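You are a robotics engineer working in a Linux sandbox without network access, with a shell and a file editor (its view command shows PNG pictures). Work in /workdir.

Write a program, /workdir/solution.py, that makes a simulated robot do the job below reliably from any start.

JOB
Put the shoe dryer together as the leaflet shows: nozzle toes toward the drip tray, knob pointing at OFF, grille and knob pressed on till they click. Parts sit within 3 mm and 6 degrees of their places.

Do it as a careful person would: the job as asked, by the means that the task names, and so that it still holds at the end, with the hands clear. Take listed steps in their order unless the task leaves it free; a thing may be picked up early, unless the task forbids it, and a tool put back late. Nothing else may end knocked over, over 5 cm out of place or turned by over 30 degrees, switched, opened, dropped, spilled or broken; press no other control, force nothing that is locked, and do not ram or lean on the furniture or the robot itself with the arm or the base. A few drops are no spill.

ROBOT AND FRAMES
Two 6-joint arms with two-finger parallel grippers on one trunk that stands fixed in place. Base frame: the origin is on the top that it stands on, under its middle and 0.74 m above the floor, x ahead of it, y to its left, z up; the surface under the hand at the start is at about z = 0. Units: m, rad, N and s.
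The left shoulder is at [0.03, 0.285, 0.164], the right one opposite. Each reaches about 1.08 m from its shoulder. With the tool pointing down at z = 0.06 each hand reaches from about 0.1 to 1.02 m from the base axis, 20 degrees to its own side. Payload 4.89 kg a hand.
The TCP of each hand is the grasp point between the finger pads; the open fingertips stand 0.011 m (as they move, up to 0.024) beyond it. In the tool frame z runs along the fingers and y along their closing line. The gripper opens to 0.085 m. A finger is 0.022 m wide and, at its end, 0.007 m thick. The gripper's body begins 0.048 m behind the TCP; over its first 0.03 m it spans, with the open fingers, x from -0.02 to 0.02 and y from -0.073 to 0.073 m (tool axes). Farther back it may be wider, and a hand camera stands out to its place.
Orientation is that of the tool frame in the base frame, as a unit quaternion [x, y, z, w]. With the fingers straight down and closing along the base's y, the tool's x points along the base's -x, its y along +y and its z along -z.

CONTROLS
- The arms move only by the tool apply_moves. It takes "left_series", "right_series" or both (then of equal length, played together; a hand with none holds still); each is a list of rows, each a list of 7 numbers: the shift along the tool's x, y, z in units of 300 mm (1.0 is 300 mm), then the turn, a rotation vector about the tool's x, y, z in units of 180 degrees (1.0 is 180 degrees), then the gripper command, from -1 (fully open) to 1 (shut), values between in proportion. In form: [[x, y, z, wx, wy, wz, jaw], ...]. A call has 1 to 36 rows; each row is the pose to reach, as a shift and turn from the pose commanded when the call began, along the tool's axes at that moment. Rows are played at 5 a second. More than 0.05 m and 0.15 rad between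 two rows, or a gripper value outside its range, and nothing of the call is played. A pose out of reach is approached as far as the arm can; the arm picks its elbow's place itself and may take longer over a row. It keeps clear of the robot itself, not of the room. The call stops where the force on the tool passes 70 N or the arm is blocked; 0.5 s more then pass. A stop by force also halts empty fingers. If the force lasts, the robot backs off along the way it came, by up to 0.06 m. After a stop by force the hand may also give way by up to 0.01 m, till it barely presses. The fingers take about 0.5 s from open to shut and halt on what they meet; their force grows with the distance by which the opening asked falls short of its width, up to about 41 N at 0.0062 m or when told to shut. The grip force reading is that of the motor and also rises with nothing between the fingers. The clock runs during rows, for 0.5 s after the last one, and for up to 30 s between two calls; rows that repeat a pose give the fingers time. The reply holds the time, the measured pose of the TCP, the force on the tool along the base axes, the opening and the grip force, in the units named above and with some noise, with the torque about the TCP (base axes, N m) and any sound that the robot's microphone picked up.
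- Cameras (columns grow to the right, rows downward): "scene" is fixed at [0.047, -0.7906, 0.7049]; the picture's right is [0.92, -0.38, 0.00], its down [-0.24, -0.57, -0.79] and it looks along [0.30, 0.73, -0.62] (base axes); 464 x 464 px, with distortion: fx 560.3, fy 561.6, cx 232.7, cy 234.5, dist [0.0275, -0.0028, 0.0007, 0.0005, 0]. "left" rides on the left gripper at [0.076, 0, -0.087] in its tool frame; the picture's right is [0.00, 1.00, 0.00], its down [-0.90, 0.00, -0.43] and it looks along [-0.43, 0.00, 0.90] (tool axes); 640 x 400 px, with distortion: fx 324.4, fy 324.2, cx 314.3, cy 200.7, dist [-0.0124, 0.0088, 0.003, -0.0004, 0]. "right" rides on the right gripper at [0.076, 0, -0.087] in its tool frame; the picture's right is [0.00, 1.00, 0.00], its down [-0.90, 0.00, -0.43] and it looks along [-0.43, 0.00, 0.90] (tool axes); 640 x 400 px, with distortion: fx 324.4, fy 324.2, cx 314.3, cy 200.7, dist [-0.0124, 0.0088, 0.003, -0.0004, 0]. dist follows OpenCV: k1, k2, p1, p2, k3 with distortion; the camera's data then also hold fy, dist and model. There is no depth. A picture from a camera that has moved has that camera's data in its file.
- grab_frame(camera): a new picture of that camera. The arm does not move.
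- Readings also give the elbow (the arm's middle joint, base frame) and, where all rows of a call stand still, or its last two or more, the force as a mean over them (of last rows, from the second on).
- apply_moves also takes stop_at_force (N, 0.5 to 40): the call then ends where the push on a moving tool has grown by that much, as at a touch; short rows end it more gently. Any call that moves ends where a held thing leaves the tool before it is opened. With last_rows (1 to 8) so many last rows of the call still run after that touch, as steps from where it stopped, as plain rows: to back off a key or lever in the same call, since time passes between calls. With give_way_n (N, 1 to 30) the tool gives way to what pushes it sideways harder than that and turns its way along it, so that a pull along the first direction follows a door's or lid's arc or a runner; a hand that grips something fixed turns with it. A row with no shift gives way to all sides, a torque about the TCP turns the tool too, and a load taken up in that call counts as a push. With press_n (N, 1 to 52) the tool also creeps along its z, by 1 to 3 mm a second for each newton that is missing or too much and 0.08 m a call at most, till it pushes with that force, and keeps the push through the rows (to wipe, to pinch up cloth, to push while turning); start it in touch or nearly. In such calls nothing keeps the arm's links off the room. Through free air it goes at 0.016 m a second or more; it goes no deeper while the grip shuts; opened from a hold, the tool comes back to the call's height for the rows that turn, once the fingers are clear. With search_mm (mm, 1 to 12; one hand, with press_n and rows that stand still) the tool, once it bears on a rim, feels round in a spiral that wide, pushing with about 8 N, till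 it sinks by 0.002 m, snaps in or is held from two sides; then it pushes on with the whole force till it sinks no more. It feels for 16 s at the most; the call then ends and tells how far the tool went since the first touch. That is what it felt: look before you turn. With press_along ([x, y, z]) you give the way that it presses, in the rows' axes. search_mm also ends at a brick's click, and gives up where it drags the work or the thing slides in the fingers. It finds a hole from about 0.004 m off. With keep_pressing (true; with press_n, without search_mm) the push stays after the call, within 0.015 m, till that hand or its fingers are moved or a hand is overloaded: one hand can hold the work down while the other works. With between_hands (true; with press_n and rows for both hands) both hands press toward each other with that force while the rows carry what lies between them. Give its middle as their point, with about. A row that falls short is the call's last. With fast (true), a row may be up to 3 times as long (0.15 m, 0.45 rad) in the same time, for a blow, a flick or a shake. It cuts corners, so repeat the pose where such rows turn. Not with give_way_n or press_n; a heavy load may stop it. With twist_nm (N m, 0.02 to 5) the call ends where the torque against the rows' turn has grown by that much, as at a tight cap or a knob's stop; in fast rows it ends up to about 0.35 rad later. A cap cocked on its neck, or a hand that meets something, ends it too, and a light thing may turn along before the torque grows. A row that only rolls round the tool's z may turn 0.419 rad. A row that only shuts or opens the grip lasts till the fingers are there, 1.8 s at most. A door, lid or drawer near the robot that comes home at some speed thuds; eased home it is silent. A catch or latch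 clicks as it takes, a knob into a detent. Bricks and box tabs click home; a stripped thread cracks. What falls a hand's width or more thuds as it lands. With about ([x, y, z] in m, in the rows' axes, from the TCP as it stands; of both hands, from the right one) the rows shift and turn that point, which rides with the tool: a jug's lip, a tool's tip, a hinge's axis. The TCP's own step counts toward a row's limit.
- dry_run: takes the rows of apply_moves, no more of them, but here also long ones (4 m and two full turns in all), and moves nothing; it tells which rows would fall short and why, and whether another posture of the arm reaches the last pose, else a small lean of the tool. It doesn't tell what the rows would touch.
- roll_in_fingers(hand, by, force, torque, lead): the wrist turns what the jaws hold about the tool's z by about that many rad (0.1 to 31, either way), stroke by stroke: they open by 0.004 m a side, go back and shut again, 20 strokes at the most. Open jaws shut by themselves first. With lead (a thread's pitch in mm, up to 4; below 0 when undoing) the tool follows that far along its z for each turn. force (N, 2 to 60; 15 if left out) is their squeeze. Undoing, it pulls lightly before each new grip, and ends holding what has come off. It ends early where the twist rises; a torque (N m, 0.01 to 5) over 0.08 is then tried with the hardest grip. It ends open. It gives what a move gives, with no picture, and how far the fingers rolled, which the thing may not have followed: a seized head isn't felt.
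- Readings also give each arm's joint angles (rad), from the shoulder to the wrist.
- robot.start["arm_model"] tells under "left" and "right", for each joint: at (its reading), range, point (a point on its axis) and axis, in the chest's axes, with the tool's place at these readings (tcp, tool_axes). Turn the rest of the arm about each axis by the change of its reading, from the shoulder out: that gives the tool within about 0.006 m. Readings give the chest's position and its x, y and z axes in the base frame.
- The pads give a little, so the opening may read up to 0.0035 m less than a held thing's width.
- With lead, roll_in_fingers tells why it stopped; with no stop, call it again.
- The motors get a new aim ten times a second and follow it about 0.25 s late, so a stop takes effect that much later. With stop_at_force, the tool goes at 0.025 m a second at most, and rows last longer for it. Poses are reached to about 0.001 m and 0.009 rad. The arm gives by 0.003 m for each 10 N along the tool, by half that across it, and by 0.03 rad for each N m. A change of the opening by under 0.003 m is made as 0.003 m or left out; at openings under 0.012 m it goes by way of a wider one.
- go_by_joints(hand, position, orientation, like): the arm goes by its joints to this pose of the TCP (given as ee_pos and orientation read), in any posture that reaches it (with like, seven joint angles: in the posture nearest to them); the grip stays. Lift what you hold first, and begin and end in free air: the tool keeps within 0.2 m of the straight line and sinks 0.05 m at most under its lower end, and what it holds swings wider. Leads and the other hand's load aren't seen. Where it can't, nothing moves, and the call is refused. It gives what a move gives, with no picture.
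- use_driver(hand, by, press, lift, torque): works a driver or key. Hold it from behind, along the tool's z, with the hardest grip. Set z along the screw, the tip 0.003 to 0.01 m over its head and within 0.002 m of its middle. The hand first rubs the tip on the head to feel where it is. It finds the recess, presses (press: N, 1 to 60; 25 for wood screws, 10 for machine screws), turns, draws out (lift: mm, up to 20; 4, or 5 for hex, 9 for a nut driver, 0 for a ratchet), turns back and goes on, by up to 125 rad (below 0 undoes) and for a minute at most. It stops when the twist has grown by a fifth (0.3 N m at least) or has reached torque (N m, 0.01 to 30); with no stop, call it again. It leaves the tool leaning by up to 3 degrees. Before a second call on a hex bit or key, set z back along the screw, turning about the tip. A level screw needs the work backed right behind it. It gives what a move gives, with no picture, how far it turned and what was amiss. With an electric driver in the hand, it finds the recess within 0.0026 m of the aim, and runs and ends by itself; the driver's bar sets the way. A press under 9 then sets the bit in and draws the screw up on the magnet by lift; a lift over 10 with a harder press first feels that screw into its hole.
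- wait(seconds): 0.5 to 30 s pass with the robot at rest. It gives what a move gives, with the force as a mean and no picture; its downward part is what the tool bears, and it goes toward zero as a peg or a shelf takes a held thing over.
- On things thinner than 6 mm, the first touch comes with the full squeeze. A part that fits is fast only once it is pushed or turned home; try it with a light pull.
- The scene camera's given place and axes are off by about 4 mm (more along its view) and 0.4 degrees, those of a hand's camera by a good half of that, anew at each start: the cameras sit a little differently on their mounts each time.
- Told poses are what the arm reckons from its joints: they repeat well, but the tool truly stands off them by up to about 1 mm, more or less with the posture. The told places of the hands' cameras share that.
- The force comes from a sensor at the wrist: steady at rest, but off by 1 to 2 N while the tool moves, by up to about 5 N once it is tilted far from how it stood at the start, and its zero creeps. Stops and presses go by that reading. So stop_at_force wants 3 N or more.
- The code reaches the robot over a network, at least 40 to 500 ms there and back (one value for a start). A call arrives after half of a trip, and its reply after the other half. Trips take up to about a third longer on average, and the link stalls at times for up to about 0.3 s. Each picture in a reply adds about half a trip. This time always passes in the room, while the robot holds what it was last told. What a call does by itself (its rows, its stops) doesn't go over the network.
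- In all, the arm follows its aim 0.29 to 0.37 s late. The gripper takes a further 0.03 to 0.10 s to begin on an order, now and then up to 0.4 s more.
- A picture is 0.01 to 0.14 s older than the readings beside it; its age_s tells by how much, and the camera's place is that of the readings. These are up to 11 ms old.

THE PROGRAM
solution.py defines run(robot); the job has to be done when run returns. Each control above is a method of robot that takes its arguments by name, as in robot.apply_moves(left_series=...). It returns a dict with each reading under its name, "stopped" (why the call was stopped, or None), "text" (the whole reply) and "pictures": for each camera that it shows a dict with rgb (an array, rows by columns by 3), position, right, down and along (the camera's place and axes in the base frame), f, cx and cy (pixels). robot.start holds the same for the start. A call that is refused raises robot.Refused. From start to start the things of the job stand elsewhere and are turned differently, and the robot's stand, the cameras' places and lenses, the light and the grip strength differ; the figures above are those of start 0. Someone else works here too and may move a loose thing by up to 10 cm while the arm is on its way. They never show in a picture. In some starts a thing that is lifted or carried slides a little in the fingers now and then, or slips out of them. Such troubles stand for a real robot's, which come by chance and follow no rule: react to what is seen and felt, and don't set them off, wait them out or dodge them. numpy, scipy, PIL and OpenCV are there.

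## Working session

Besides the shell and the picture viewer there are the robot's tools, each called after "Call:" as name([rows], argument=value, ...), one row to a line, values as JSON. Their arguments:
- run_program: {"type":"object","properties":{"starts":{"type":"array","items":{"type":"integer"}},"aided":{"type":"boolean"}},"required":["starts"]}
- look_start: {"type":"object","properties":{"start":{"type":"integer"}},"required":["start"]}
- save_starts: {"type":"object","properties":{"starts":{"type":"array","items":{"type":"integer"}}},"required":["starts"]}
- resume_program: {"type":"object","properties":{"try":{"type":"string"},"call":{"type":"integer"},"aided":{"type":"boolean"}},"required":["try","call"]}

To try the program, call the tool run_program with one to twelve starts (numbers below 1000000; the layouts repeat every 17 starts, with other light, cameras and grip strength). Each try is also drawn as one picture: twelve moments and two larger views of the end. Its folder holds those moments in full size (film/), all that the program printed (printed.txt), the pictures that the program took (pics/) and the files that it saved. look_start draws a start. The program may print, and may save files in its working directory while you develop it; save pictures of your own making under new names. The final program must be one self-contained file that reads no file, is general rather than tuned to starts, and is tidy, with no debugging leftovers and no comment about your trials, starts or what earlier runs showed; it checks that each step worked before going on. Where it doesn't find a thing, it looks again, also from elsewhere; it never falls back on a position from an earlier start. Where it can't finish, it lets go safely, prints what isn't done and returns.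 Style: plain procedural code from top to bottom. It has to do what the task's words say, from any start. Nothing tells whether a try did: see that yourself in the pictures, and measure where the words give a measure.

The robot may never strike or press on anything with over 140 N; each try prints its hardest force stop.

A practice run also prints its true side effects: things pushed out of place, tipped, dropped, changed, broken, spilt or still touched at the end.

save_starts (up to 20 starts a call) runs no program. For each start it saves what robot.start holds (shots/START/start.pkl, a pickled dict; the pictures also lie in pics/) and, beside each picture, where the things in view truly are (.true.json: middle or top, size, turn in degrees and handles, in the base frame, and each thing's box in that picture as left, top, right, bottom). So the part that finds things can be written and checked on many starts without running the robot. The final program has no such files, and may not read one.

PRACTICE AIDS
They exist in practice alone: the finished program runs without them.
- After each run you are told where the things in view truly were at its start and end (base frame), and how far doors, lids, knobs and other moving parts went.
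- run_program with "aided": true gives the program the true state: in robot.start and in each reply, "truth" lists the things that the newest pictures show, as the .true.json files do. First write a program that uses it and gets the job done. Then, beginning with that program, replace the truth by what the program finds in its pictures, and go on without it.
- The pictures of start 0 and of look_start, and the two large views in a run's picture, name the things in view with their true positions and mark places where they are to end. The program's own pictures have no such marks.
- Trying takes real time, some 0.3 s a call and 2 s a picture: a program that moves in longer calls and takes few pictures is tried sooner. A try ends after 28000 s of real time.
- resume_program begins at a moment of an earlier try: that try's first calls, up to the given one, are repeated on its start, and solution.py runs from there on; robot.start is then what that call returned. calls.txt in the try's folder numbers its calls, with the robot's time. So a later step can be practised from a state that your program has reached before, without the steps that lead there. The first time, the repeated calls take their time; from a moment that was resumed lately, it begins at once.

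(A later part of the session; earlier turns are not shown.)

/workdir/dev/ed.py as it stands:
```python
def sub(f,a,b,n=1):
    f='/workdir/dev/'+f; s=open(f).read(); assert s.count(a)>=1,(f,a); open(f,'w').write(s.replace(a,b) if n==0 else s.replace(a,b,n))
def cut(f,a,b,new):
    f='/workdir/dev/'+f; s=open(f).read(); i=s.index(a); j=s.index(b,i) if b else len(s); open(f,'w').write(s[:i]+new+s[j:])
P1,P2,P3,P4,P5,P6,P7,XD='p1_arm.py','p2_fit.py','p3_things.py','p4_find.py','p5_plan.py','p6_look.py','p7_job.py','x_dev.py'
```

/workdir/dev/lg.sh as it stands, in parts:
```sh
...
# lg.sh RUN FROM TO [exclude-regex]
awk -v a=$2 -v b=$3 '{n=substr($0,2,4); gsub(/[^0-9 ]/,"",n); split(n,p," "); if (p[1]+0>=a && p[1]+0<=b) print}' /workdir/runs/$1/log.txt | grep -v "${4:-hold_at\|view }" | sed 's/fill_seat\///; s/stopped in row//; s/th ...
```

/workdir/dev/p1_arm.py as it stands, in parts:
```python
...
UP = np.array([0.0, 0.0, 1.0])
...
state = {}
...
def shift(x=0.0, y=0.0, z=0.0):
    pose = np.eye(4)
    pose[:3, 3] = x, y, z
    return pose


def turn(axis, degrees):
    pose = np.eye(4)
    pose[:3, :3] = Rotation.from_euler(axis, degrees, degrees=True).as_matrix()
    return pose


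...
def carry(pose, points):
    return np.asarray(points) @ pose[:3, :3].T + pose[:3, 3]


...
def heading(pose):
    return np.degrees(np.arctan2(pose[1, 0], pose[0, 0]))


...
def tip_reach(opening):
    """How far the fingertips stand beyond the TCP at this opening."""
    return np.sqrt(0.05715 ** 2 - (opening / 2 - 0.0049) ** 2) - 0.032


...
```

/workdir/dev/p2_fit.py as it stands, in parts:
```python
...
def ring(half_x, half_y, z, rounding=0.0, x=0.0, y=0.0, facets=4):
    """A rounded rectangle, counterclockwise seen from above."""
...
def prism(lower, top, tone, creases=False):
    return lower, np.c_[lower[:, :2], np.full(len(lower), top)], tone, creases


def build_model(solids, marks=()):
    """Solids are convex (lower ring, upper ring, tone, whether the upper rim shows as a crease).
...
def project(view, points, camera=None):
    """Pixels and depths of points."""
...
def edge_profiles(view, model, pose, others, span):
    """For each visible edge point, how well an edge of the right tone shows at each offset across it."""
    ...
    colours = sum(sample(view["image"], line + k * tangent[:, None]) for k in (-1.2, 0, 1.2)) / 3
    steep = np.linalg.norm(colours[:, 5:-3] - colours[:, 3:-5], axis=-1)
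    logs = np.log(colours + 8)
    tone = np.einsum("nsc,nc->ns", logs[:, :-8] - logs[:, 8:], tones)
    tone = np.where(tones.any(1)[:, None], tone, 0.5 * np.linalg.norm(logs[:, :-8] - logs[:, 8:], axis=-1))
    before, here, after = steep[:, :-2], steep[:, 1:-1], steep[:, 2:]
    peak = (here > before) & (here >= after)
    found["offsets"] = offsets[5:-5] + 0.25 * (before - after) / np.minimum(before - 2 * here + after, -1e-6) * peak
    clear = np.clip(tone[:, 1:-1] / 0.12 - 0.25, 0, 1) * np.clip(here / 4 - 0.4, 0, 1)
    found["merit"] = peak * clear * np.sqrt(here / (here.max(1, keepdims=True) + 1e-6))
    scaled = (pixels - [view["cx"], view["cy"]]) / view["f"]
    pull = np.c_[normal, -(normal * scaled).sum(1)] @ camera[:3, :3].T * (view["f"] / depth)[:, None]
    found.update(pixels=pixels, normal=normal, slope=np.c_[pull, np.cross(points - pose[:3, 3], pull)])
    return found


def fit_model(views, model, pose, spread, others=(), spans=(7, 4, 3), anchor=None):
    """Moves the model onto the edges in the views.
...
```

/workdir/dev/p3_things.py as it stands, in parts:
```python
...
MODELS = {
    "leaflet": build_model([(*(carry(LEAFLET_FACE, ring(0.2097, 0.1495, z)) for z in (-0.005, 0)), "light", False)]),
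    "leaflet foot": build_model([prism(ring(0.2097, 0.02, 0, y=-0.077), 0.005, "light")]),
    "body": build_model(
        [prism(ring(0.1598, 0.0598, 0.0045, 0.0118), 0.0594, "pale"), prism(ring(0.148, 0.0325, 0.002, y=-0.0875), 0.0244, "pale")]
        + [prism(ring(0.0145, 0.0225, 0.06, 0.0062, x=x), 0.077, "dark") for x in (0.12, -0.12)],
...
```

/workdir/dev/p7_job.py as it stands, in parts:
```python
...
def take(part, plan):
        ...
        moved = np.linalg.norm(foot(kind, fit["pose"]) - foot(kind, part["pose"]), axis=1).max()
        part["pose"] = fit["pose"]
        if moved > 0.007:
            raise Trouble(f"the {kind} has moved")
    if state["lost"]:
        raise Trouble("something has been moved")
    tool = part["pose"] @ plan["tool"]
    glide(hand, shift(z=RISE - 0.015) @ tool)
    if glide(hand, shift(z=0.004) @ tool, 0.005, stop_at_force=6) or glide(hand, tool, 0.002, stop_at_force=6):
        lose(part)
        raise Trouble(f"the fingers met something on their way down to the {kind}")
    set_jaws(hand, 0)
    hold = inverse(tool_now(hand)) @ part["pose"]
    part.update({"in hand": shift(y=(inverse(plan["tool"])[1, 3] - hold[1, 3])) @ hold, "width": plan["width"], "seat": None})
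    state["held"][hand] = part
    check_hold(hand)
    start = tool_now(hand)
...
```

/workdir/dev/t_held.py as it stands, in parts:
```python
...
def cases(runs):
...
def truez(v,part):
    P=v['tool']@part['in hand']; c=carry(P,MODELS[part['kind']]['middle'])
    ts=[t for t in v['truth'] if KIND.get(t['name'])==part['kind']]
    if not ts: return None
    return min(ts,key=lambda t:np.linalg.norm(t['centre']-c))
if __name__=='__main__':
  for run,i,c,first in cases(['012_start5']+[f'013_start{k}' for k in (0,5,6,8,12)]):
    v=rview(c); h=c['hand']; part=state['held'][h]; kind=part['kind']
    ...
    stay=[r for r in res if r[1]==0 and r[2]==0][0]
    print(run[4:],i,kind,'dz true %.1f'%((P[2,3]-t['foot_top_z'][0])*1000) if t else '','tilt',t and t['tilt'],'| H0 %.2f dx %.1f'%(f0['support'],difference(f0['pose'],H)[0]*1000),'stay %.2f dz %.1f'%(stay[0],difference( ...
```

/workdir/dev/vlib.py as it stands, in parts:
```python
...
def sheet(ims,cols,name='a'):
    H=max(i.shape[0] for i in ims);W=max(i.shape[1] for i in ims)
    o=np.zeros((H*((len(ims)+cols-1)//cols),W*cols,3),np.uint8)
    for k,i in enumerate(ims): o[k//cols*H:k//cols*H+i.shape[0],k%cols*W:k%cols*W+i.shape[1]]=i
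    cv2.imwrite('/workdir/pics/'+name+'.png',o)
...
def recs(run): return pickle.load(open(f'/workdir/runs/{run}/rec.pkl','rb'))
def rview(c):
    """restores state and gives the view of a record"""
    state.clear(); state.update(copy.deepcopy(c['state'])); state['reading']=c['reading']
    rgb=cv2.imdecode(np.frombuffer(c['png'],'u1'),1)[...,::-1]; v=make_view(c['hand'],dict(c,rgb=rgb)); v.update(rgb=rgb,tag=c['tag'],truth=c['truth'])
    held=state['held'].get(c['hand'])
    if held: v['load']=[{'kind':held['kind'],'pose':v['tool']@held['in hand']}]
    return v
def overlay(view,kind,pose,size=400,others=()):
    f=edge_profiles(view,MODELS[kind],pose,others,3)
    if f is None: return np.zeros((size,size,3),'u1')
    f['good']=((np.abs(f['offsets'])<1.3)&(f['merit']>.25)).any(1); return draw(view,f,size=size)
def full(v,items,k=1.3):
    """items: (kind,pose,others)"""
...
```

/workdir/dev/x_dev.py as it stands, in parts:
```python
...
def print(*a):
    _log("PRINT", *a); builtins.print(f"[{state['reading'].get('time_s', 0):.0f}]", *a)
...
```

```bash
cd /workdir; export OMP_NUM_THREADS=1 OPENBLAS_NUM_THREADS=1; cat > dev/t_held2.py <<'EOF'
exec(open('/workdir/dev/t_held.py').read().split("if __name__")[0])
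def diff(ref,view,part,gripped,show=None):
    model=MODELS[part['kind']]
    first,now=(edge_profiles(dict(ref,tool=np.eye(4),load=[],image=one['image']),model,gripped,(),span) for one,span in ((ref,3),(view,45)))
    rows=np.arange(len(first['merit'])); best=np.argmax(first['merit']/(1+(first['offsets']/2)**2),1)
    keep=first['merit'][rows,best]>0.3
    places=first['offsets'][rows,best][keep]
    grid=np.arange(-45,45.1,.25)
    score=np.zeros((keep.sum(),len(grid)))
    for r,(o,m) in enumerate(zip(now['offsets'][keep],now['merit'][keep])):
        k=m>0.05
        if k.any(): score[r]=(np.minimum(m[k]/.3,1)[:,None]*np.exp(-.5*((o[k,None]-grid)/.6)**2)).max(0)
    pad=np.array([0,0,tip_reach(part['width'])-.004]); still=dict(ref,tool=np.eye(4))
    S=np.arange(-4,16,.25)/1000; A=np.arange(-14,14.1,.25)
    out=np.zeros((len(A),len(S)))
    for i,a in enumerate(A):
        pts=carry(shift(*pad)@turn('y',a)@shift(*-pad),first['points'][keep])+S[:,None,None]*UP
        d=((project(still,pts)[0]-first['pixels'][keep])*first['normal'][keep]).sum(-1)+places
        out[i]=score[np.arange(keep.sum()),np.clip(np.round((d+45)*4).astype(int),0,len(grid)-1)].mean(1)
    i,j=np.unravel_index(np.argmax(out),out.shape)
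    far=(np.abs(A[:,None]-A[i])>2)|(np.abs(S-S[j])>.002)
    return keep.sum(),out[56,16],out[i,j],S[j]*1000,A[i],out[far].max()
for run,i,c,first in cases(['012_start5']+[f'013_start{k}' for k in (0,5,6,8,12)]):
    if run=='012_start5' and not first and i not in(21,22,24,28,32,36,37,39,43,50,63,64,67,78,82,83,87,90,96,105,106,107,122,124,130,207,212,216,218): continue
    v=rview(c); h=c['hand']; part=state['held'][h]; kind=part['kind']
    if first:
        ref=v; H=fit_model([dict(v,tool=np.eye(4),load=[])],MODELS[kind],part['in hand'],(0.0001,0.0001,0.00002,0.0005,0.0005,.02 if kind=='knob' else .001),spans=(4,3))['pose']; continue
    t=truez(v,part); P=v['tool']@H; t0=time.time()
    print(run[4:],i,kind,'true %.1f'%((P[2,3]-t['foot_top_z'][0])*1000) if t else '',t and t['tilt'],'| n %d H0 %.2f best %.2f z %.2f a %.2f other %.2f'%diff(ref,v,part,H))
print(time.time()-t0)
EOF
python3 dev/t_held2.py
```

```text
start5 21 filter true -1.1 0 | n 148 H0 0.63 best 0.68 z 1.25 a -2.75 other 0.64
start5 22 filter true 0.1 1 | n 148 H0 0.55 best 0.65 z -4.00 a -4.25 other 0.59
start5 24 filter true -1.1 0 | n 148 H0 0.47 best 0.63 z -4.00 a -4.00 other 0.56
start5 28 filter true -1.4 0 | n 148 H0 0.45 best 0.63 z -4.00 a -4.00 other 0.55
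start5 32 filter true -0.7 0 | n 148 H0 0.31 best 0.36 z 15.50 a 13.75 other 0.34
start5 36 wheel true -0.3 0 | n 152 H0 0.90 best 0.90 z 0.00 a 0.00 other 0.67
start5 37 wheel true -0.0 1 | n 152 H0 0.44 best 0.45 z 0.00 a -0.25 other 0.31
start5 39 wheel true -0.1 0 | n 152 H0 0.41 best 0.41 z 0.00 a 0.25 other 0.27
start5 43 knob true 0.3 1 | n 94 H0 0.85 best 0.85 z 0.00 a 0.25 other 0.82
start5 50 knob true -0.3 0 | n 94 H0 0.82 best 0.82 z 0.00 a 0.75 other 0.78
start5 63 knob true -0.0 1 | n 94 H0 0.72 best 0.74 z 0.00 a 1.00 other 0.70
start5 64 knob true 4.1 2 | n 94 H0 0.00 best 0.63 z 3.50 a -0.25 other 0.61
start5 67 knob true -0.1 1 | n 101 H0 0.82 best 0.82 z 0.00 a -0.25 other 0.72
start5 78 knob true 0.0 0 | n 101 H0 0.68 best 0.84 z -0.25 a 3.50 other 0.80
start5 82 grille true -0.2 1 | n 188 H0 0.74 best 0.74 z 0.00 a 0.00 other 0.63
start5 83 grille true -0.5 0 | n 188 H0 0.75 best 0.77 z 0.00 a 0.25 other 0.62
start5 87 tray true -1.0 0 | n 51 H0 0.62 best 0.68 z -0.75 a -0.50 other 0.62
start5 90 tray true -0.8 0 | n 51 H0 0.54 best 0.60 z -0.75 a -0.50 other 0.53
start5 96 tray true 2.2 2 | n 51 H0 0.52 best 0.69 z -1.00 a 0.50 other 0.63
start5 105 tray true -0.5 1 | n 51 H0 0.42 best 0.73 z -1.25 a 0.00 other 0.66
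start5 106 tray true 1.2 3 | n 51 H0 0.28 best 0.64 z -0.75 a -2.50 other 0.57
start5 107 tray true 1.5 2 | n 51 H0 0.27 best 0.63 z -0.75 a -3.00 other 0.58
start5 122 tray true -8.4 0 | n 48 H0 0.10 best 0.60 z -1.75 a 7.00 other 0.53
start5 124 tray true 2.8 5 | n 48 H0 0.14 best 0.59 z -1.75 a 6.75 other 0.54
start5 130 tray true -12.1 0 | n 48 H0 0.09 best 0.64 z -3.25 a 10.75 other 0.59
start5 207 tray true 1.2 1 | n 54 H0 0.55 best 0.60 z -0.75 a -0.50 other 0.58
start5 212 tray true 1.2 2 | n 54 H0 0.34 best 0.63 z -0.75 a 3.50 other 0.58
start5 216 tray true -3.6 2 | n 54 H0 0.36 best 0.59 z -1.75 a 3.50 other 0.51
start5 218 tray true -8.9 0 | n 54 H0 0.42 best 0.80 z -1.50 a 8.25 other 0.75
start0 21 filter true 0.2 0 | n 140 H0 0.70 best 0.70 z 0.00 a 0.00 other 0.68
start0 25 wheel true -0.0 0 | n 148 H0 0.80 best 0.80 z 0.00 a -0.25 other 0.66
start0 29 knob true -0.1 0 | n 98 H0 0.94 best 0.94 z 0.00 a 0.25 other 0.85
start0 37 grille true 0.1 0 | n 184 H0 0.81 best 0.82 z -0.25 a 0.25 other 0.70
start0 41 tray true 1.3 1 | n 67 H0 0.71 best 0.78 z 0.00 a 0.50 other 0.74
start0 45 tube true -0.0 0 | n 160 H0 0.60 best 0.66 z -2.25 a -2.00 other 0.60
start0 49 tube true 0.1 0 | n 168 H0 0.50 best 0.60 z -2.00 a -1.75 other 0.48
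start0 53 tube true 0.3 0 | n 183 H0 0.85 best 0.85 z 0.00 a 0.00 other 0.45
start5 21 filter true -0.1 0 | n 146 H0 0.72 best 0.73 z 0.75 a -1.75 other 0.68
start5 25 wheel true 0.5 0 | n 153 H0 0.92 best 0.92 z 0.00 a 0.00 other 0.67
start5 29 knob true 0.2 1 | n 95 H0 0.89 best 0.89 z 0.00 a -0.50 other 0.82
start5 33 grille true -0.4 0 | n 174 H0 0.77 best 0.78 z 0.00 a -0.25 other 0.65
start5 37 tray true 12.2 4 | n 55 H0 0.57 best 0.57 z 0.00 a 0.25 other 0.48
start6 21 filter true 0.2 0 | n 135 H0 0.67 best 0.71 z -1.50 a -1.75 other 0.69
start6 27 wheel true 4.4 0 | n 154 H0 0.35 best 0.70 z 3.75 a 0.00 other 0.53
start6 31 knob true -0.1 1 | n 99 H0 0.92 best 0.92 z 0.00 a -0.25 other 0.85
start6 35 grille true 0.5 0 | n 211 H0 0.85 best 0.85 z -0.25 a 0.25 other 0.68
start6 39 tray true 0.2 0 | n 63 H0 0.61 best 0.69 z 5.00 a 0.25 other 0.66
start8 21 filter true 0.3 0 | n 141 H0 0.65 best 0.70 z -2.50 a -2.75 other 0.66
start8 22 filter true 6.2 12 | n 141 H0 0.42 best 0.56 z 3.00 a 11.50 other 0.55
start8 23 filter true 6.7 12 | n 141 H0 0.40 best 0.60 z 2.75 a 11.00 other 0.58
start8 27 wheel true 0.2 0 | n 154 H0 0.84 best 0.84 z 0.00 a 0.00 other 0.66
start8 35 knob true 0.3 1 | n 99 H0 0.98 best 0.98 z 0.00 a 0.00 other 0.75
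start8 39 grille true 0.2 0 | n 196 H0 0.88 best 0.88 z 0.00 a 0.00 other 0.73
start8 43 tray true 0.1 0 | n 66 H0 0.54 best 0.58 z 0.00 a -0.25 other 0.52
start8 47 tube true 0.4 1 | n 229 H0 0.95 best 0.95 z 0.00 a 0.00 other 0.59
start8 51 tube true 0.2 0 | n 225 H0 0.88 best 0.88 z 0.00 a 0.00 other 0.62
start8 55 tube true 0.1 0 | n 135 H0 0.87 best 0.87 z 0.00 a 0.00 other 0.56
start12 29 filter true -0.2 180 | n 145 H0 0.69 best 0.73 z 0.50 a -1.25 other 0.71
start12 33 wheel true 0.2 0 | n 143 H0 0.85 best 0.85 z 0.00 a 0.00 other 0.61
start12 37 knob true -0.5 0 | n 99 H0 0.75 best 0.75 z 0.00 a 0.00 other 0.61
start12 41 grille true 0.2 0 | n 208 H0 0.73 best 0.73 z 0.00 a 0.00 other 0.59
start12 45 tray true 0.6 0 | n 70 H0 0.73 best 0.80 z -0.25 a 0.25 other 0.77
start12 49 tube true 0.2 1 | n 198 H0 0.73 best 0.73 z 0.00 a 0.00 other 0.59
start12 53 tube true -0.2 0 | n 185 H0 0.67 best 0.70 z -1.00 a -1.00 other 0.55
start12 57 tube true 0.3 0 | n 199 H0 0.86 best 0.86 z 0.00 a 0.00 other 0.57
0.16690659523010254
```

```bash
cd /workdir; export OMP_NUM_THREADS=1 OPENBLAS_NUM_THREADS=1; cat > dev/t2.py <<'EOF'
exec(open('/workdir/dev/vlib.py').read())
ims=[]
for run,ids in (('013_start6',(20,21)),('013_start0',(48,49)),('013_start6',(38,39))):
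    R=recs(run); H=None
    for i in ids:
        v=rview(R[i]); part=state['held'][v['hand']]
        if H is None: H=part['in hand']
        v['load']=[]
        im=full(v,[(part['kind'],v['tool']@H,())],k=1.6)
        ims.append(im[60:600,150:860])
sheet(ims,2)
EOF
python3 dev/t2.py
```

```text
(no output)
```

View /workdir/pics/a.png

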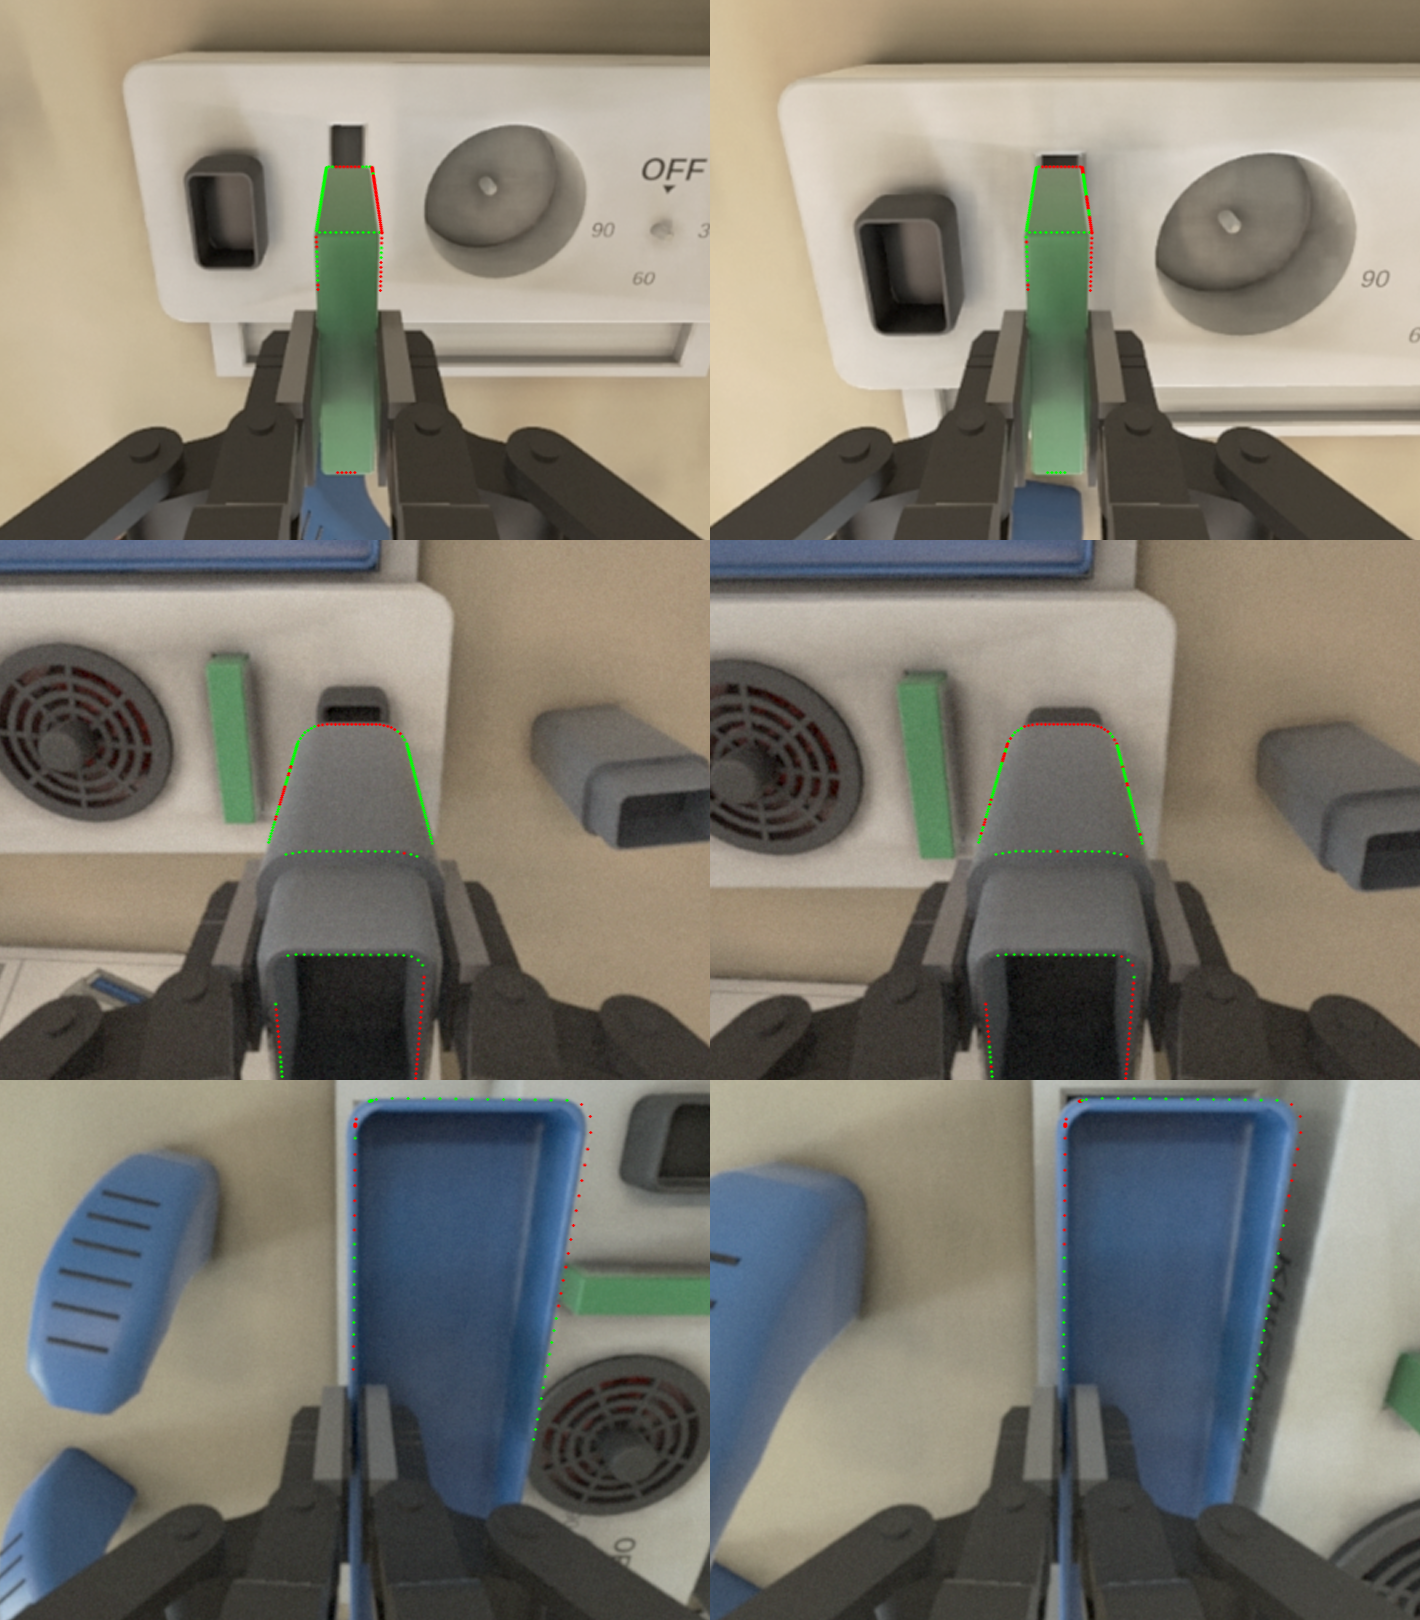

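```bash
cd /workdir; export OMP_NUM_THREADS=1 OPENBLAS_NUM_THREADS=1; python3 - <<'EOF'
exec(open('dev/ed.py').read())
sub(P2,'''    clear = np.clip(tone[:, 1:-1] / 0.12 - 0.25, 0, 1) * np.clip(here / 4 - 0.4, 0, 1)
    found["merit"] = peak * clear * np.sqrt(here / (here.max(1, keepdims=True) + 1e-6))
''','''    found["sharp"] = peak * np.clip(here / 4 - 0.4, 0, 1)
    toned = np.clip(tone[:, 1:-1] / 0.12 - 0.25, 0, 1)
    found["merit"] = found["sharp"] * toned * np.sqrt(here / (here.max(1, keepdims=True) + 1e-6))
''')
s=open('dev/t_held2.py').read()
s=s.replace("now['merit'][keep]","now['sharp'][keep]").replace("np.minimum(m[k]/.3,1)","np.minimum(m[k]/.5,1)").replace("k=m>0.05","k=m>0.1")
s=s.replace("best=np.argmax(first['merit']/(1+(first['offsets']/2)**2),1)","best=np.argmax((first['merit']+.5*first['sharp'])/(1+(first['offsets']/2)**2),1)")
s=s.replace("keep=first['merit'][rows,best]>0.3","keep=first['sharp'][rows,best]>0.5")
s=s.replace("    for i,a in enumerate(A):","    sl=first['slope'][keep]; W=np.minimum(np.hypot(sl[:,2]*.001,(sl[:,4]+sl[:,:3]@np.cross([0,1,0],gripped[:3,3]-pad))*.0175)/1.5,1)**2; W/=W.sum()\n    for i,a in enumerate(A):")
s=s.replace("len(grid)-1)].mean(1)","len(grid)-1)]@W")
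s=s.replace("    print(run[4:]","    r=diff(ref,v,part,H)\n    if r[2]-r[1]>.06 or r[1]<.7: print(run[4:]").replace("%diff(ref,v,part,H))","%r)")
open('dev/t_held2.py','w').write(s)
EOF
python3 dev/t_held2.py
```

```text
start5 28 filter true -1.4 0 | n 151 H0 0.66 best 0.73 z 0.50 a 0.50 other 0.69
start5 32 filter true -0.7 0 | n 151 H0 0.64 best 0.82 z -3.50 a -3.25 other 0.73
start5 37 wheel true -0.0 1 | n 153 H0 0.66 best 0.66 z 0.00 a 0.00 other 0.44
start5 39 wheel true -0.1 0 | n 153 H0 0.67 best 0.67 z 0.00 a 0.25 other 0.47
start5 64 knob true 4.1 2 | n 99 H0 0.13 best 0.68 z 3.50 a -0.25 other 0.67
start5 78 knob true 0.0 0 | n 108 H0 0.66 best 0.83 z -0.25 a 3.00 other 0.76
start5 90 tray true -0.8 0 | n 52 H0 0.73 best 0.81 z -0.75 a -0.50 other 0.75
start5 96 tray true 2.2 2 | n 52 H0 0.51 best 0.80 z -0.25 a 1.00 other 0.71
start5 105 tray true -0.5 1 | n 52 H0 0.27 best 0.80 z -1.00 a 0.25 other 0.69
start5 106 tray true 1.2 3 | n 52 H0 0.24 best 0.83 z -0.75 a -2.50 other 0.70
start5 107 tray true 1.5 2 | n 52 H0 0.19 best 0.79 z -0.75 a -3.00 other 0.72
start5 122 tray true -8.4 0 | n 48 H0 0.16 best 0.82 z -3.00 a 6.00 other 0.79
start5 124 tray true 2.8 5 | n 48 H0 0.21 best 0.81 z -1.75 a 6.75 other 0.78
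start5 130 tray true -12.1 0 | n 48 H0 0.10 best 0.86 z -3.25 a 10.75 other 0.80
start5 212 tray true 1.2 2 | n 55 H0 0.36 best 0.81 z -0.75 a 3.50 other 0.70
start5 216 tray true -3.6 2 | n 55 H0 0.49 best 0.77 z -1.75 a 3.50 other 0.69
start5 218 tray true -8.9 0 | n 55 H0 0.12 best 0.84 z -2.75 a 8.00 other 0.75
start0 41 tray true 1.3 1 | n 67 H0 0.51 best 0.72 z 0.00 a 0.50 other 0.67
start6 27 wheel true 4.4 0 | n 152 H0 0.34 best 0.71 z 3.75 a 0.00 other 0.54
start6 39 tray true 0.2 0 | n 65 H0 0.61 best 0.80 z 4.50 a -0.50 other 0.77
start8 22 filter true 6.2 12 | n 148 H0 0.10 best 0.72 z -2.50 a 6.25 other 0.68
start8 23 filter true 6.7 12 | n 148 H0 0.12 best 0.71 z -2.50 a 6.25 other 0.66
start8 43 tray true 0.1 0 | n 75 H0 0.80 best 0.89 z 0.25 a 0.00 other 0.82
start12 45 tray true 0.6 0 | n 70 H0 0.57 best 0.77 z -0.50 a 0.00 other 0.75
0.18255090713500977
```

```bash
cd /workdir; export OMP_NUM_THREADS=1 OPENBLAS_NUM_THREADS=1; cat > dev/t2.py <<'EOF'
exec(open('/workdir/dev/vlib.py').read())
ims=[]
for run,ids in (('013_start0',(27,28,30)),('013_start12',(35,36,38)),('013_start8',(33,34,36))):
    R=recs(run)
    for i in ids:
        v=rview(R[i]); v['load']=[]
        t=[t for t in v['truth'] if t['name']=='timer knob'][0]
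        part=[p for p in state['things'] if p['kind']=='knob'][0]
        P=v['tool']@part['in hand'] if state['held'] else part['pose']
        f=fit_model([v],MODELS['knob'],P,(.001,.001,1e-6,1e-6,1e-6,.1),(),(5,3,3))
        print(run,i,'true',t['yaw'],'believed %.1f fit %.1f'%(heading(P),heading(f['pose'])),'tool %.1f'%heading(v['tool']))
        ims.append(overlay(v,'knob',f['pose'],size=330))
sheet(ims,3)
EOF
python3 dev/t2.py
```

```text
013_start0 27 true -141.0 believed -141.3 fit -139.1 tool 158.9
013_start0 28 true -90.0 believed -87.2 fit -89.2 tool -147.5
013_start0 30 true -89.0 believed -87.2 fit -87.3 tool -146.4
013_start12 35 true -62.0 believed -64.5 fit -65.1 tool 115.6
013_start12 36 true -86.0 believed -89.0 fit -89.0 tool 91.3
013_start12 38 true -86.0 believed -89.1 fit -89.8 tool 91.3
013_start8 33 true 109.0 believed 111.7 fit 109.9 tool 171.7
013_start8 34 true 168.0 believed 166.4 fit 168.2 tool -133.5
013_start8 36 true 167.0 believed 165.7 fit 167.5 tool -135.1
```

View /workdir/pics/a.png

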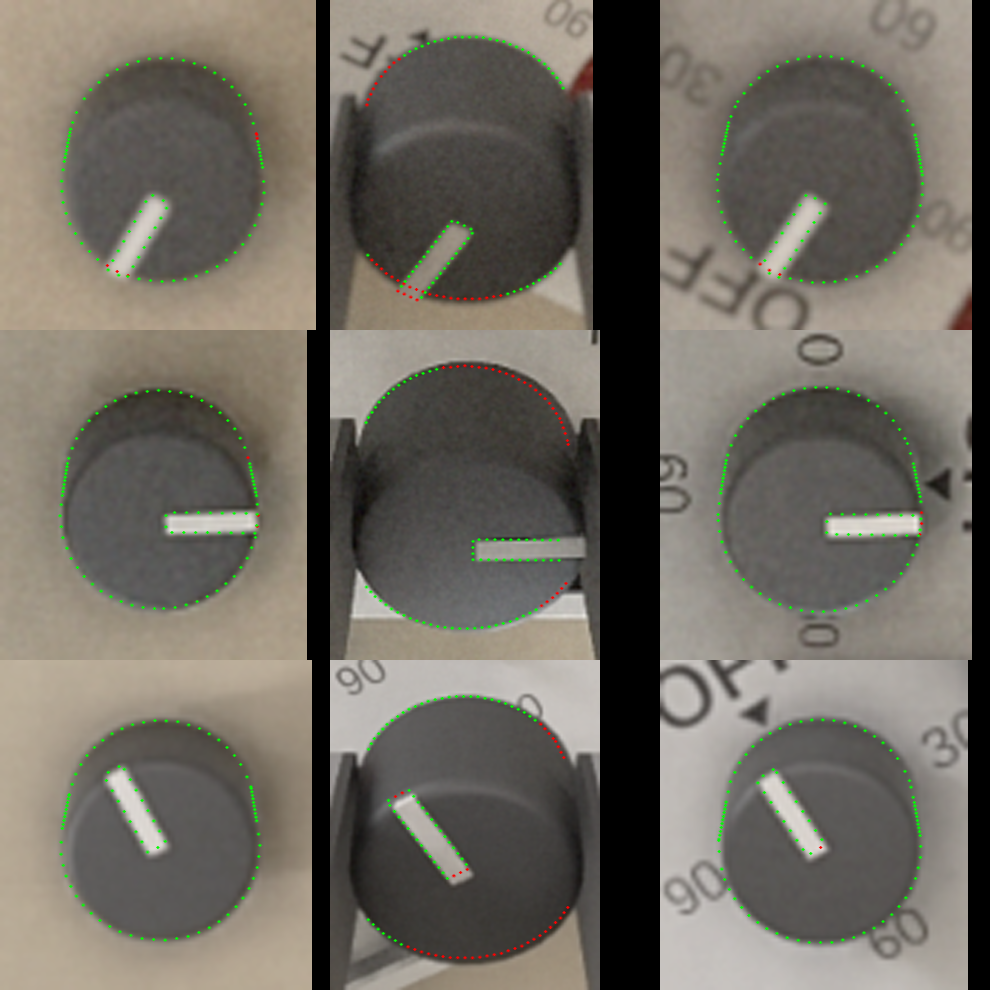

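```bash
cd /workdir; export OMP_NUM_THREADS=1 OPENBLAS_NUM_THREADS=1; cat > dev/t2.py <<'EOF'
exec(open('/workdir/dev/vlib.py').read())
POINTER = build_model([prism(ring(0.0016, 0.007, 0.0195, y=0.008), 0.0196, "light")])
for run in ('013_start0','013_start12','013_start8','013_start5','013_start6'):
    R=recs(run); out=[]
    for i,c in enumerate(R):
        if not c['state']['things'] or not c['truth'] or not any(k in c['tag'] for k in('take','sight')) and not c['tag'].endswith('fill_seat'): continue
        t=[t for t in c['truth'] if t['name']=='timer knob']; part=[p for p in c['state']['things'] if p['kind']=='knob']
        if not t or not part: continue
        t=t[0]; part=part[0]
        if np.linalg.norm(np.array(c['position'])-t['centre'])>.25: continue
        v=rview(c); v['load']=[]
        held=state['held'].get(v['hand'])
        P=v['tool']@part['in hand'] if held and held['kind']=='knob' else part['pose']
        if np.linalg.norm(P[:2,3]-t['centre'][:2])>.01: continue
        f=fit_model([v],POINTER,P,(.001,.001,1e-6,1e-6,1e-6,.2),(),(5,3,3))
        if f['seen']>.5: out.append('%d%s: %.1f (%.1f) s%.2f'%(i,'h'*bool(held and held['kind']=='knob'),(heading(f['pose'])-t['yaw']+180)%360-180,(heading(P)-t['yaw']+180)%360-180,f['support']))
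    print(run,*out,sep=' | ')
EOF
python3 dev/t2.py
```

```text
013_start0 | 27: -0.2 (-0.3) s1.00 | 28h: 0.2 (2.8) s0.89 | 29h: 0.4 (2.3) s0.86 | 30: 1.4 (1.8) s1.00 | 36: -4.5 (1.6) s0.31 | 40: 0.3 (1.6) s1.00 | 42: 0.3 (1.6) s1.00 | 44: 1.4 (1.6) s1.00 | 45: 1.3 (1.6) s1.00
013_start12 | 35: -0.0 (-2.5) s1.00 | 36h: -1.3 (-3.0) s1.00 | 37h: -0.7 (-2.8) s1.00 | 38: -1.3 (-3.1) s1.00 | 40: -0.3 (-3.4) s1.00 | 44: -0.3 (-3.4) s1.00 | 46: -0.1 (-3.4) s1.00 | 48: -0.5 (-3.4) s1.00 | 49: 0.1 (-3.4) s1.00
013_start8 | 29: 0.4 (3.2) s1.00 | 33: 0.6 (2.7) s1.00 | 34h: -0.3 (-1.6) s1.00 | 35h: -0.3 (-0.6) s1.00 | 36: 0.3 (-1.3) s1.00 | 38: -0.5 (-0.2) s1.00 | 39: -0.2 (-0.2) s1.00 | 40: -0.3 (-0.2) s1.00 | 42: 0.3 (-0.2) s0.91 | 44: -0.0 (-0.2) s1.00 | 46: -0.7 (-0.2) s0.95 | 47: -0.1 (-0.3) s1.00
013_start5 | 27: 0.0 (-2.0) s1.00 | 28h: -0.1 (1.0) s1.00 | 29h: 0.3 (1.2) s0.89 | 30: 0.1 (2.0) s1.00 | 32: 0.1 (1.6) s1.00 | 36: 1.2 (1.6) s1.00 | 38: 0.1 (1.6) s1.00 | 39: 0.5 (1.6) s1.00
013_start6 | 29: -0.1 (2.7) s1.00 | 30h: -0.5 (2.6) s0.91 | 31h: -0.2 (1.6) s0.89 | 32: 0.6 (2.0) s0.95
```

```bash
cd /workdir; grep -n "SEAT\|PRINT" runs/012_start5/log.txt | head -12; awk '/SEAT 4/{f=1} f' runs/012_start5/log.txt | grep -v "view \|body \[" | sed -n 10,62p | sed 's/fill_seat\///; s/stopped in row//; s/the force on the tool changed by as.*//; s/(\(left\|right\) hand)://; s/stop_at_force/saf/; s/  */ /g; s/, /,/g' | cut -c1-165
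```

```text
64:[ 44   92.2] SEAT 0 filter
165:[114  204.9] SEAT 1 wheel
215:[150  270.1] SEAT 2 knob
369:[255  416.0] PRINT the knob does not go in
380:[263  433.8] SEAT 2 knob
483:[335  529.2] SEAT 3 grille
521:[363  581.1] SEAT 4 tray
673:[466  749.1] PRINT the tray does not go in
684:[474  771.0] SEAT 4 tray
827:[568  908.7] PRINT the tray does not go in
838:[576  931.9] SEAT 4 tray
993:[682 1088.8] PRINT the tray does not go in
[372 604.7] r take/glide 4 {'saf': 12} [274.9,337.5,48.8] F [0.4,0.2,-0.5] T [-0.06,0.03,-0.01] w 0.0029 
[373 606.8] r take/glide 6 [274.8,337.0,156.6] F [0.4,-0.7,-0.3] T [0.07,0.05,-0.03] w 0.0029 
[374 614.9] r go/follow 32 [221.0,108.4,156.7] F [0.3,-0.7,-0.4] T [0.13,0.05,0.0] w 0.0029 
[375 614.9] held [-0.04,1.17,-4.58] [-0.02,0.72,0.22] sup 0.79 seen 0.26 [240.7,53.4,124.5] yaw -90.7 tilt 1.0 TRUE [242.0,54.0,119.0] yaw 89.0 tilt 1
[376 618.0] r insert/hold_at/glide 9 [223.2,106.1,65.1] F [0.3,0.5,0.4] T [-0.05,0.05,0.01] w 0.0029 
[377 619.3] r insert/hold_at/glide 2 [222.3,106.6,65.0] F [0.3,-0.2,-0.2] T [0.07,0.06,0.01] w 0.0029 
[378 620.6] r insert/hold_at/glide 2 [223.1,106.3,65.8] F [-0.3,-0.2,0.0] T [0.06,-0.04,0.0] w 0.0029 
[379 622.0] r insert/hold_at/glide 2 [222.3,106.6,64.4] F [0.5,0.0,0.0] T [0.03,0.09,0.01] w 0.0029 
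[380 622.0] held [-0.0,-0.02,-0.15] [-0.01,-0.59,0.01] sup 1.00 seen 0.26 [242.5,52.1,31.7] yaw -90.1 tilt 0.3 TRUE [243.0,53.0,28.0] yaw 90.0 tilt 0
[381 623.7] r insert/hold_at/glide 2 [222.3,106.6,61.0] F [0.3,-0.2,0.4] T [0.04,0.07,0.01] w 0.0029 
[382 625.0] r insert/hold_at/glide 2 [222.4,106.7,59.7] F [0.4,-0.6,0.4] T [0.11,0.07,0.0] w 0.0029 
[383 626.3] r insert/hold_at/glide 2 [222.0,106.2,60.5] F [0.4,-0.2,-0.3] T [0.06,0.07,0.01] w 0.0029 
[384 627.6] r insert/hold_at/glide 2 [222.0,106.2,60.2] F [0.4,0.2,0.1] T [0.0,0.07,0.01] w 0.0029 
[385 630.0] r insert/glide 9 {'saf': 3.5} [222.8,107.2,50.5] F [0.4,0.0,1.5] T [0.2,0.06,-0.01] w 0.0029 STOP 8 
[386 631.8] r insert/press 4 {'press_n': 6} [222.6,106.7,50.2] F [0.21,0.08,3.92] T [0.32,0.0,-0.01] w 0.0029 
[387 631.8] held [-0.0,0.18,-0.44] [-0.02,-0.01,0.04] sup 1.00 seen 0.26 [243.2,52.4,18.1] yaw -89.8 tilt 0.3 TRUE [244.0,53.0,14.0] yaw 90.0 tilt 0
[388 633.9] r insert/glide 4 {'saf': 10} [222.7,106.3,57.2] F [0.0,-0.2,-0.2] T [0.05,0.0,-0.01] w 0.0029 
[389 633.9] held [-0.0,0.01,0.01] [0.0,-0.04,0.03] sup 1.00 seen 0.26 [243.3,51.9,25.2] yaw -89.8 tilt 0.1 TRUE [244.0,53.0,20.0] yaw 90.0 tilt 0
[390 635.6] r insert/hold_at/glide 2 [222.5,106.4,59.9] F [0.4,-0.2,-0.5] T [0.06,0.06,-0.01] w 0.0029 
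[391 637.0] r insert/hold_at/glide 2 [222.6,106.6,60.6] F [0.2,0.0,-0.7] T [0.03,0.03,0.0] w 0.0029 
[392 638.3] r insert/hold_at/glide 2 [222.6,106.6,60.3] F [0.2,-0.3,-0.7] T [0.06,0.04,0.0] w 0.0029 
[393 639.6] r insert/hold_at/glide 2 [222.7,106.7,60.1] F [0.1,-0.1,-0.2] T [0.04,0.02,-0.01] w 0.0029 
[394 641.7] r insert/glide 9 {'saf': 3.5} [222.7,106.8,50.8] F [0.3,-0.1,1.3] T [0.17,0.03,0.0] w 0.0029 STOP 7 
[395 643.4] r insert/press 4 {'press_n': 6} [222.7,107.2,50.4] F [0.1,-0.78,3.65] T [0.34,0.05,0.01] w 0.0029 
[396 643.4] held [-0.0,-0.05,0.03] [0.0,-0.3,-0.22] sup 1.00 seen 0.26 [243.2,52.8,18.3] yaw -89.7 tilt 0.6 TRUE [244.0,53.0,14.0] yaw 90.0 tilt 0
[397 645.4] r insert/glide 3 {'saf': 10} [223.1,106.6,57.5] F [0.0,0.5,-0.7] T [-0.04,0.02,-0.01] w 0.0029 
[398 645.4] held [-0.01,-0.22,0.58] [0.03,-0.23,-0.04] sup 1.00 seen 0.26 [243.7,51.9,25.3] yaw -89.9 tilt 0.4 TRUE [244.0,52.0,20.0] yaw 90.0 tilt 1
[399 647.1] r insert/hold_at/glide 2 [222.9,105.9,60.5] F [0.0,0.2,-0.6] T [0.01,0.01,-0.02] w 0.0029 
[400 648.4] r insert/hold_at/glide 2 [222.0,106.5,60.1] F [-0.1,-0.2,-0.8] T [0.05,0.0,-0.01] w 0.0029 
[401 649.7] r insert/hold_at/glide 2 [222.8,105.8,61.1] F [-0.1,0.0,-0.6] T [0.01,0.0,-0.01] w 0.0029 
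[402 651.0] r insert/hold_at/glide 2 [222.8,105.9,61.0] F [-0.3,-0.2,-0.6] T [0.06,-0.03,-0.01] w 0.0029 
[403 652.9] r insert/glide 9 {'saf': 3.5} [222.7,106.6,55.4] F [0.2,0.1,0.4] T [-0.02,0.03,0.0] w 0.0029 STOP 6 
[404 654.6] r insert/press 4 {'press_n': 6} [222.9,107.1,51.9] F [0.05,1.02,2.15] T [0.2,0.05,0.01] w 0.0029 
[405 654.6] held [0.01,0.12,-0.77] [-0.04,0.39,-0.01] sup 1.00 seen 0.26 [243.3,52.2,20.7] yaw -89.9 tilt 0.4 TRUE [244.0,52.0,14.0] yaw 90.0 tilt 1
[406 656.5] r insert/glide 3 {'saf': 10} [222.5,106.6,58.7] F [0.1,-0.1,-0.8] T [0.05,0.03,-0.02] w 0.0029 
[407 656.5] held [-0.0,0.01,0.09] [0.0,0.08,0.07] sup 1.00 seen 0.26 [242.9,51.7,27.4] yaw -90.0 tilt 0.4 TRUE [243.0,52.0,21.0] yaw 90.0 tilt 1
[408 658.2] r insert/hold_at/glide 2 [222.1,106.9,60.1] F [0.1,-0.3,-0.8] T [0.07,0.03,-0.02] w 0.0029 
[409 659.5] r insert/hold_at/glide 2 [223.4,106.3,60.2] F [0.1,0.2,-0.3] T [0.0,0.03,-0.01] w 0.0029 
[410 660.8] r insert/hold_at/glide 2 [222.8,106.8,60.6] F [0.1,-0.6,-1.0] T [0.12,0.03,-0.01] w 0.0029 
[411 662.1] r insert/hold_at/glide 2 [222.8,106.8,60.4] F [-0.1,-0.7,-0.8] T [0.14,-0.01,-0.01] w 0.0029 
[412 664.4] r insert/glide 9 {'saf': 3.5} [222.8,107.1,51.5] F [0.5,0.3,1.5] T [0.15,0.03,0.02] w 0.0029 STOP 7 
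[413 666.1] r insert/press 4 {'press_n': 6} [222.9,107.3,50.9] F [0.05,-0.67,3.46] T [0.3,0.03,0.01] w 0.0029 
[414 666.1] held [0.0,0.16,-0.36] [-0.02,0.01,-0.01] sup 1.00 seen 0.26 [243.2,52.9,19.2] yaw -89.9 tilt 0.4 TRUE [244.0,53.0,14.0] yaw 90.0 tilt 0
[415 668.0] r insert/glide 3 {'saf': 10} [222.8,107.3,56.9] F [0.2,-0.1,-0.1] T [0.04,0.05,-0.03] w 0.0029 
[416 668.0] held [-0.01,-0.13,0.37] [0.02,-0.09,0.02] sup 1.00 seen 0.26 [243.1,52.5,25.3] yaw -90.0 tilt 0.1 TRUE [244.0,53.0,20.0] yaw 90.0 tilt 1
[417 669.7] r insert/hold_at/glide 2 [222.9,105.8,60.6] F [0.1,-0.2,-0.7] T [0.05,0.03,-0.02] w 0.0029 
[418 671.0] r insert/hold_at/glide 2 [222.9,106.0,60.3] F [0.4,-0.1,-1.1] T [0.03,0.07,-0.02] w 0.0029 
[419 672.3] r insert/hold_at/glide 2 [224.2,106.7,60.3] F [-0.3,-0.5,-0.3] T [0.09,-0.03,-0.01] w 0.0029 
[420 673.6] r insert/hold_at/glide 2 [223.1,106.2,60.2] F [-0.4,-0.3,-0.7] T [0.07,-0.05,0.0] w 0.0029 
[421 675.5] r insert/glide 9 {'saf': 3.5} [223.1,106.5,54.6] F [-0.2,0.5,-0.1] T [0.0,0.01,0.0] w 0.0029 STOP 6 
[422 677.3] r insert/press 4 {'press_n': 6} [223.1,106.7,52.7] F [-0.29,1.44,2.73] T [-0.4,0.01,0.0] w 0.0029 
[423 677.3] held [-0.0,-0.04,-0.67] [-0.04,0.73,0.0] sup 1.00 seen 0.26 [243.3,51.7,22.1] yaw -90.1 tilt 1.2 TRUE [244.0,52.0,14.0] yaw 90.0 tilt 2
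[424 679.0] r insert/glide 2 {'saf': 10} [222.9,105.6,55.5] F [0.4,0.2,-0.1] T [-0.05,0.03,0.02] w 0.0029 
```

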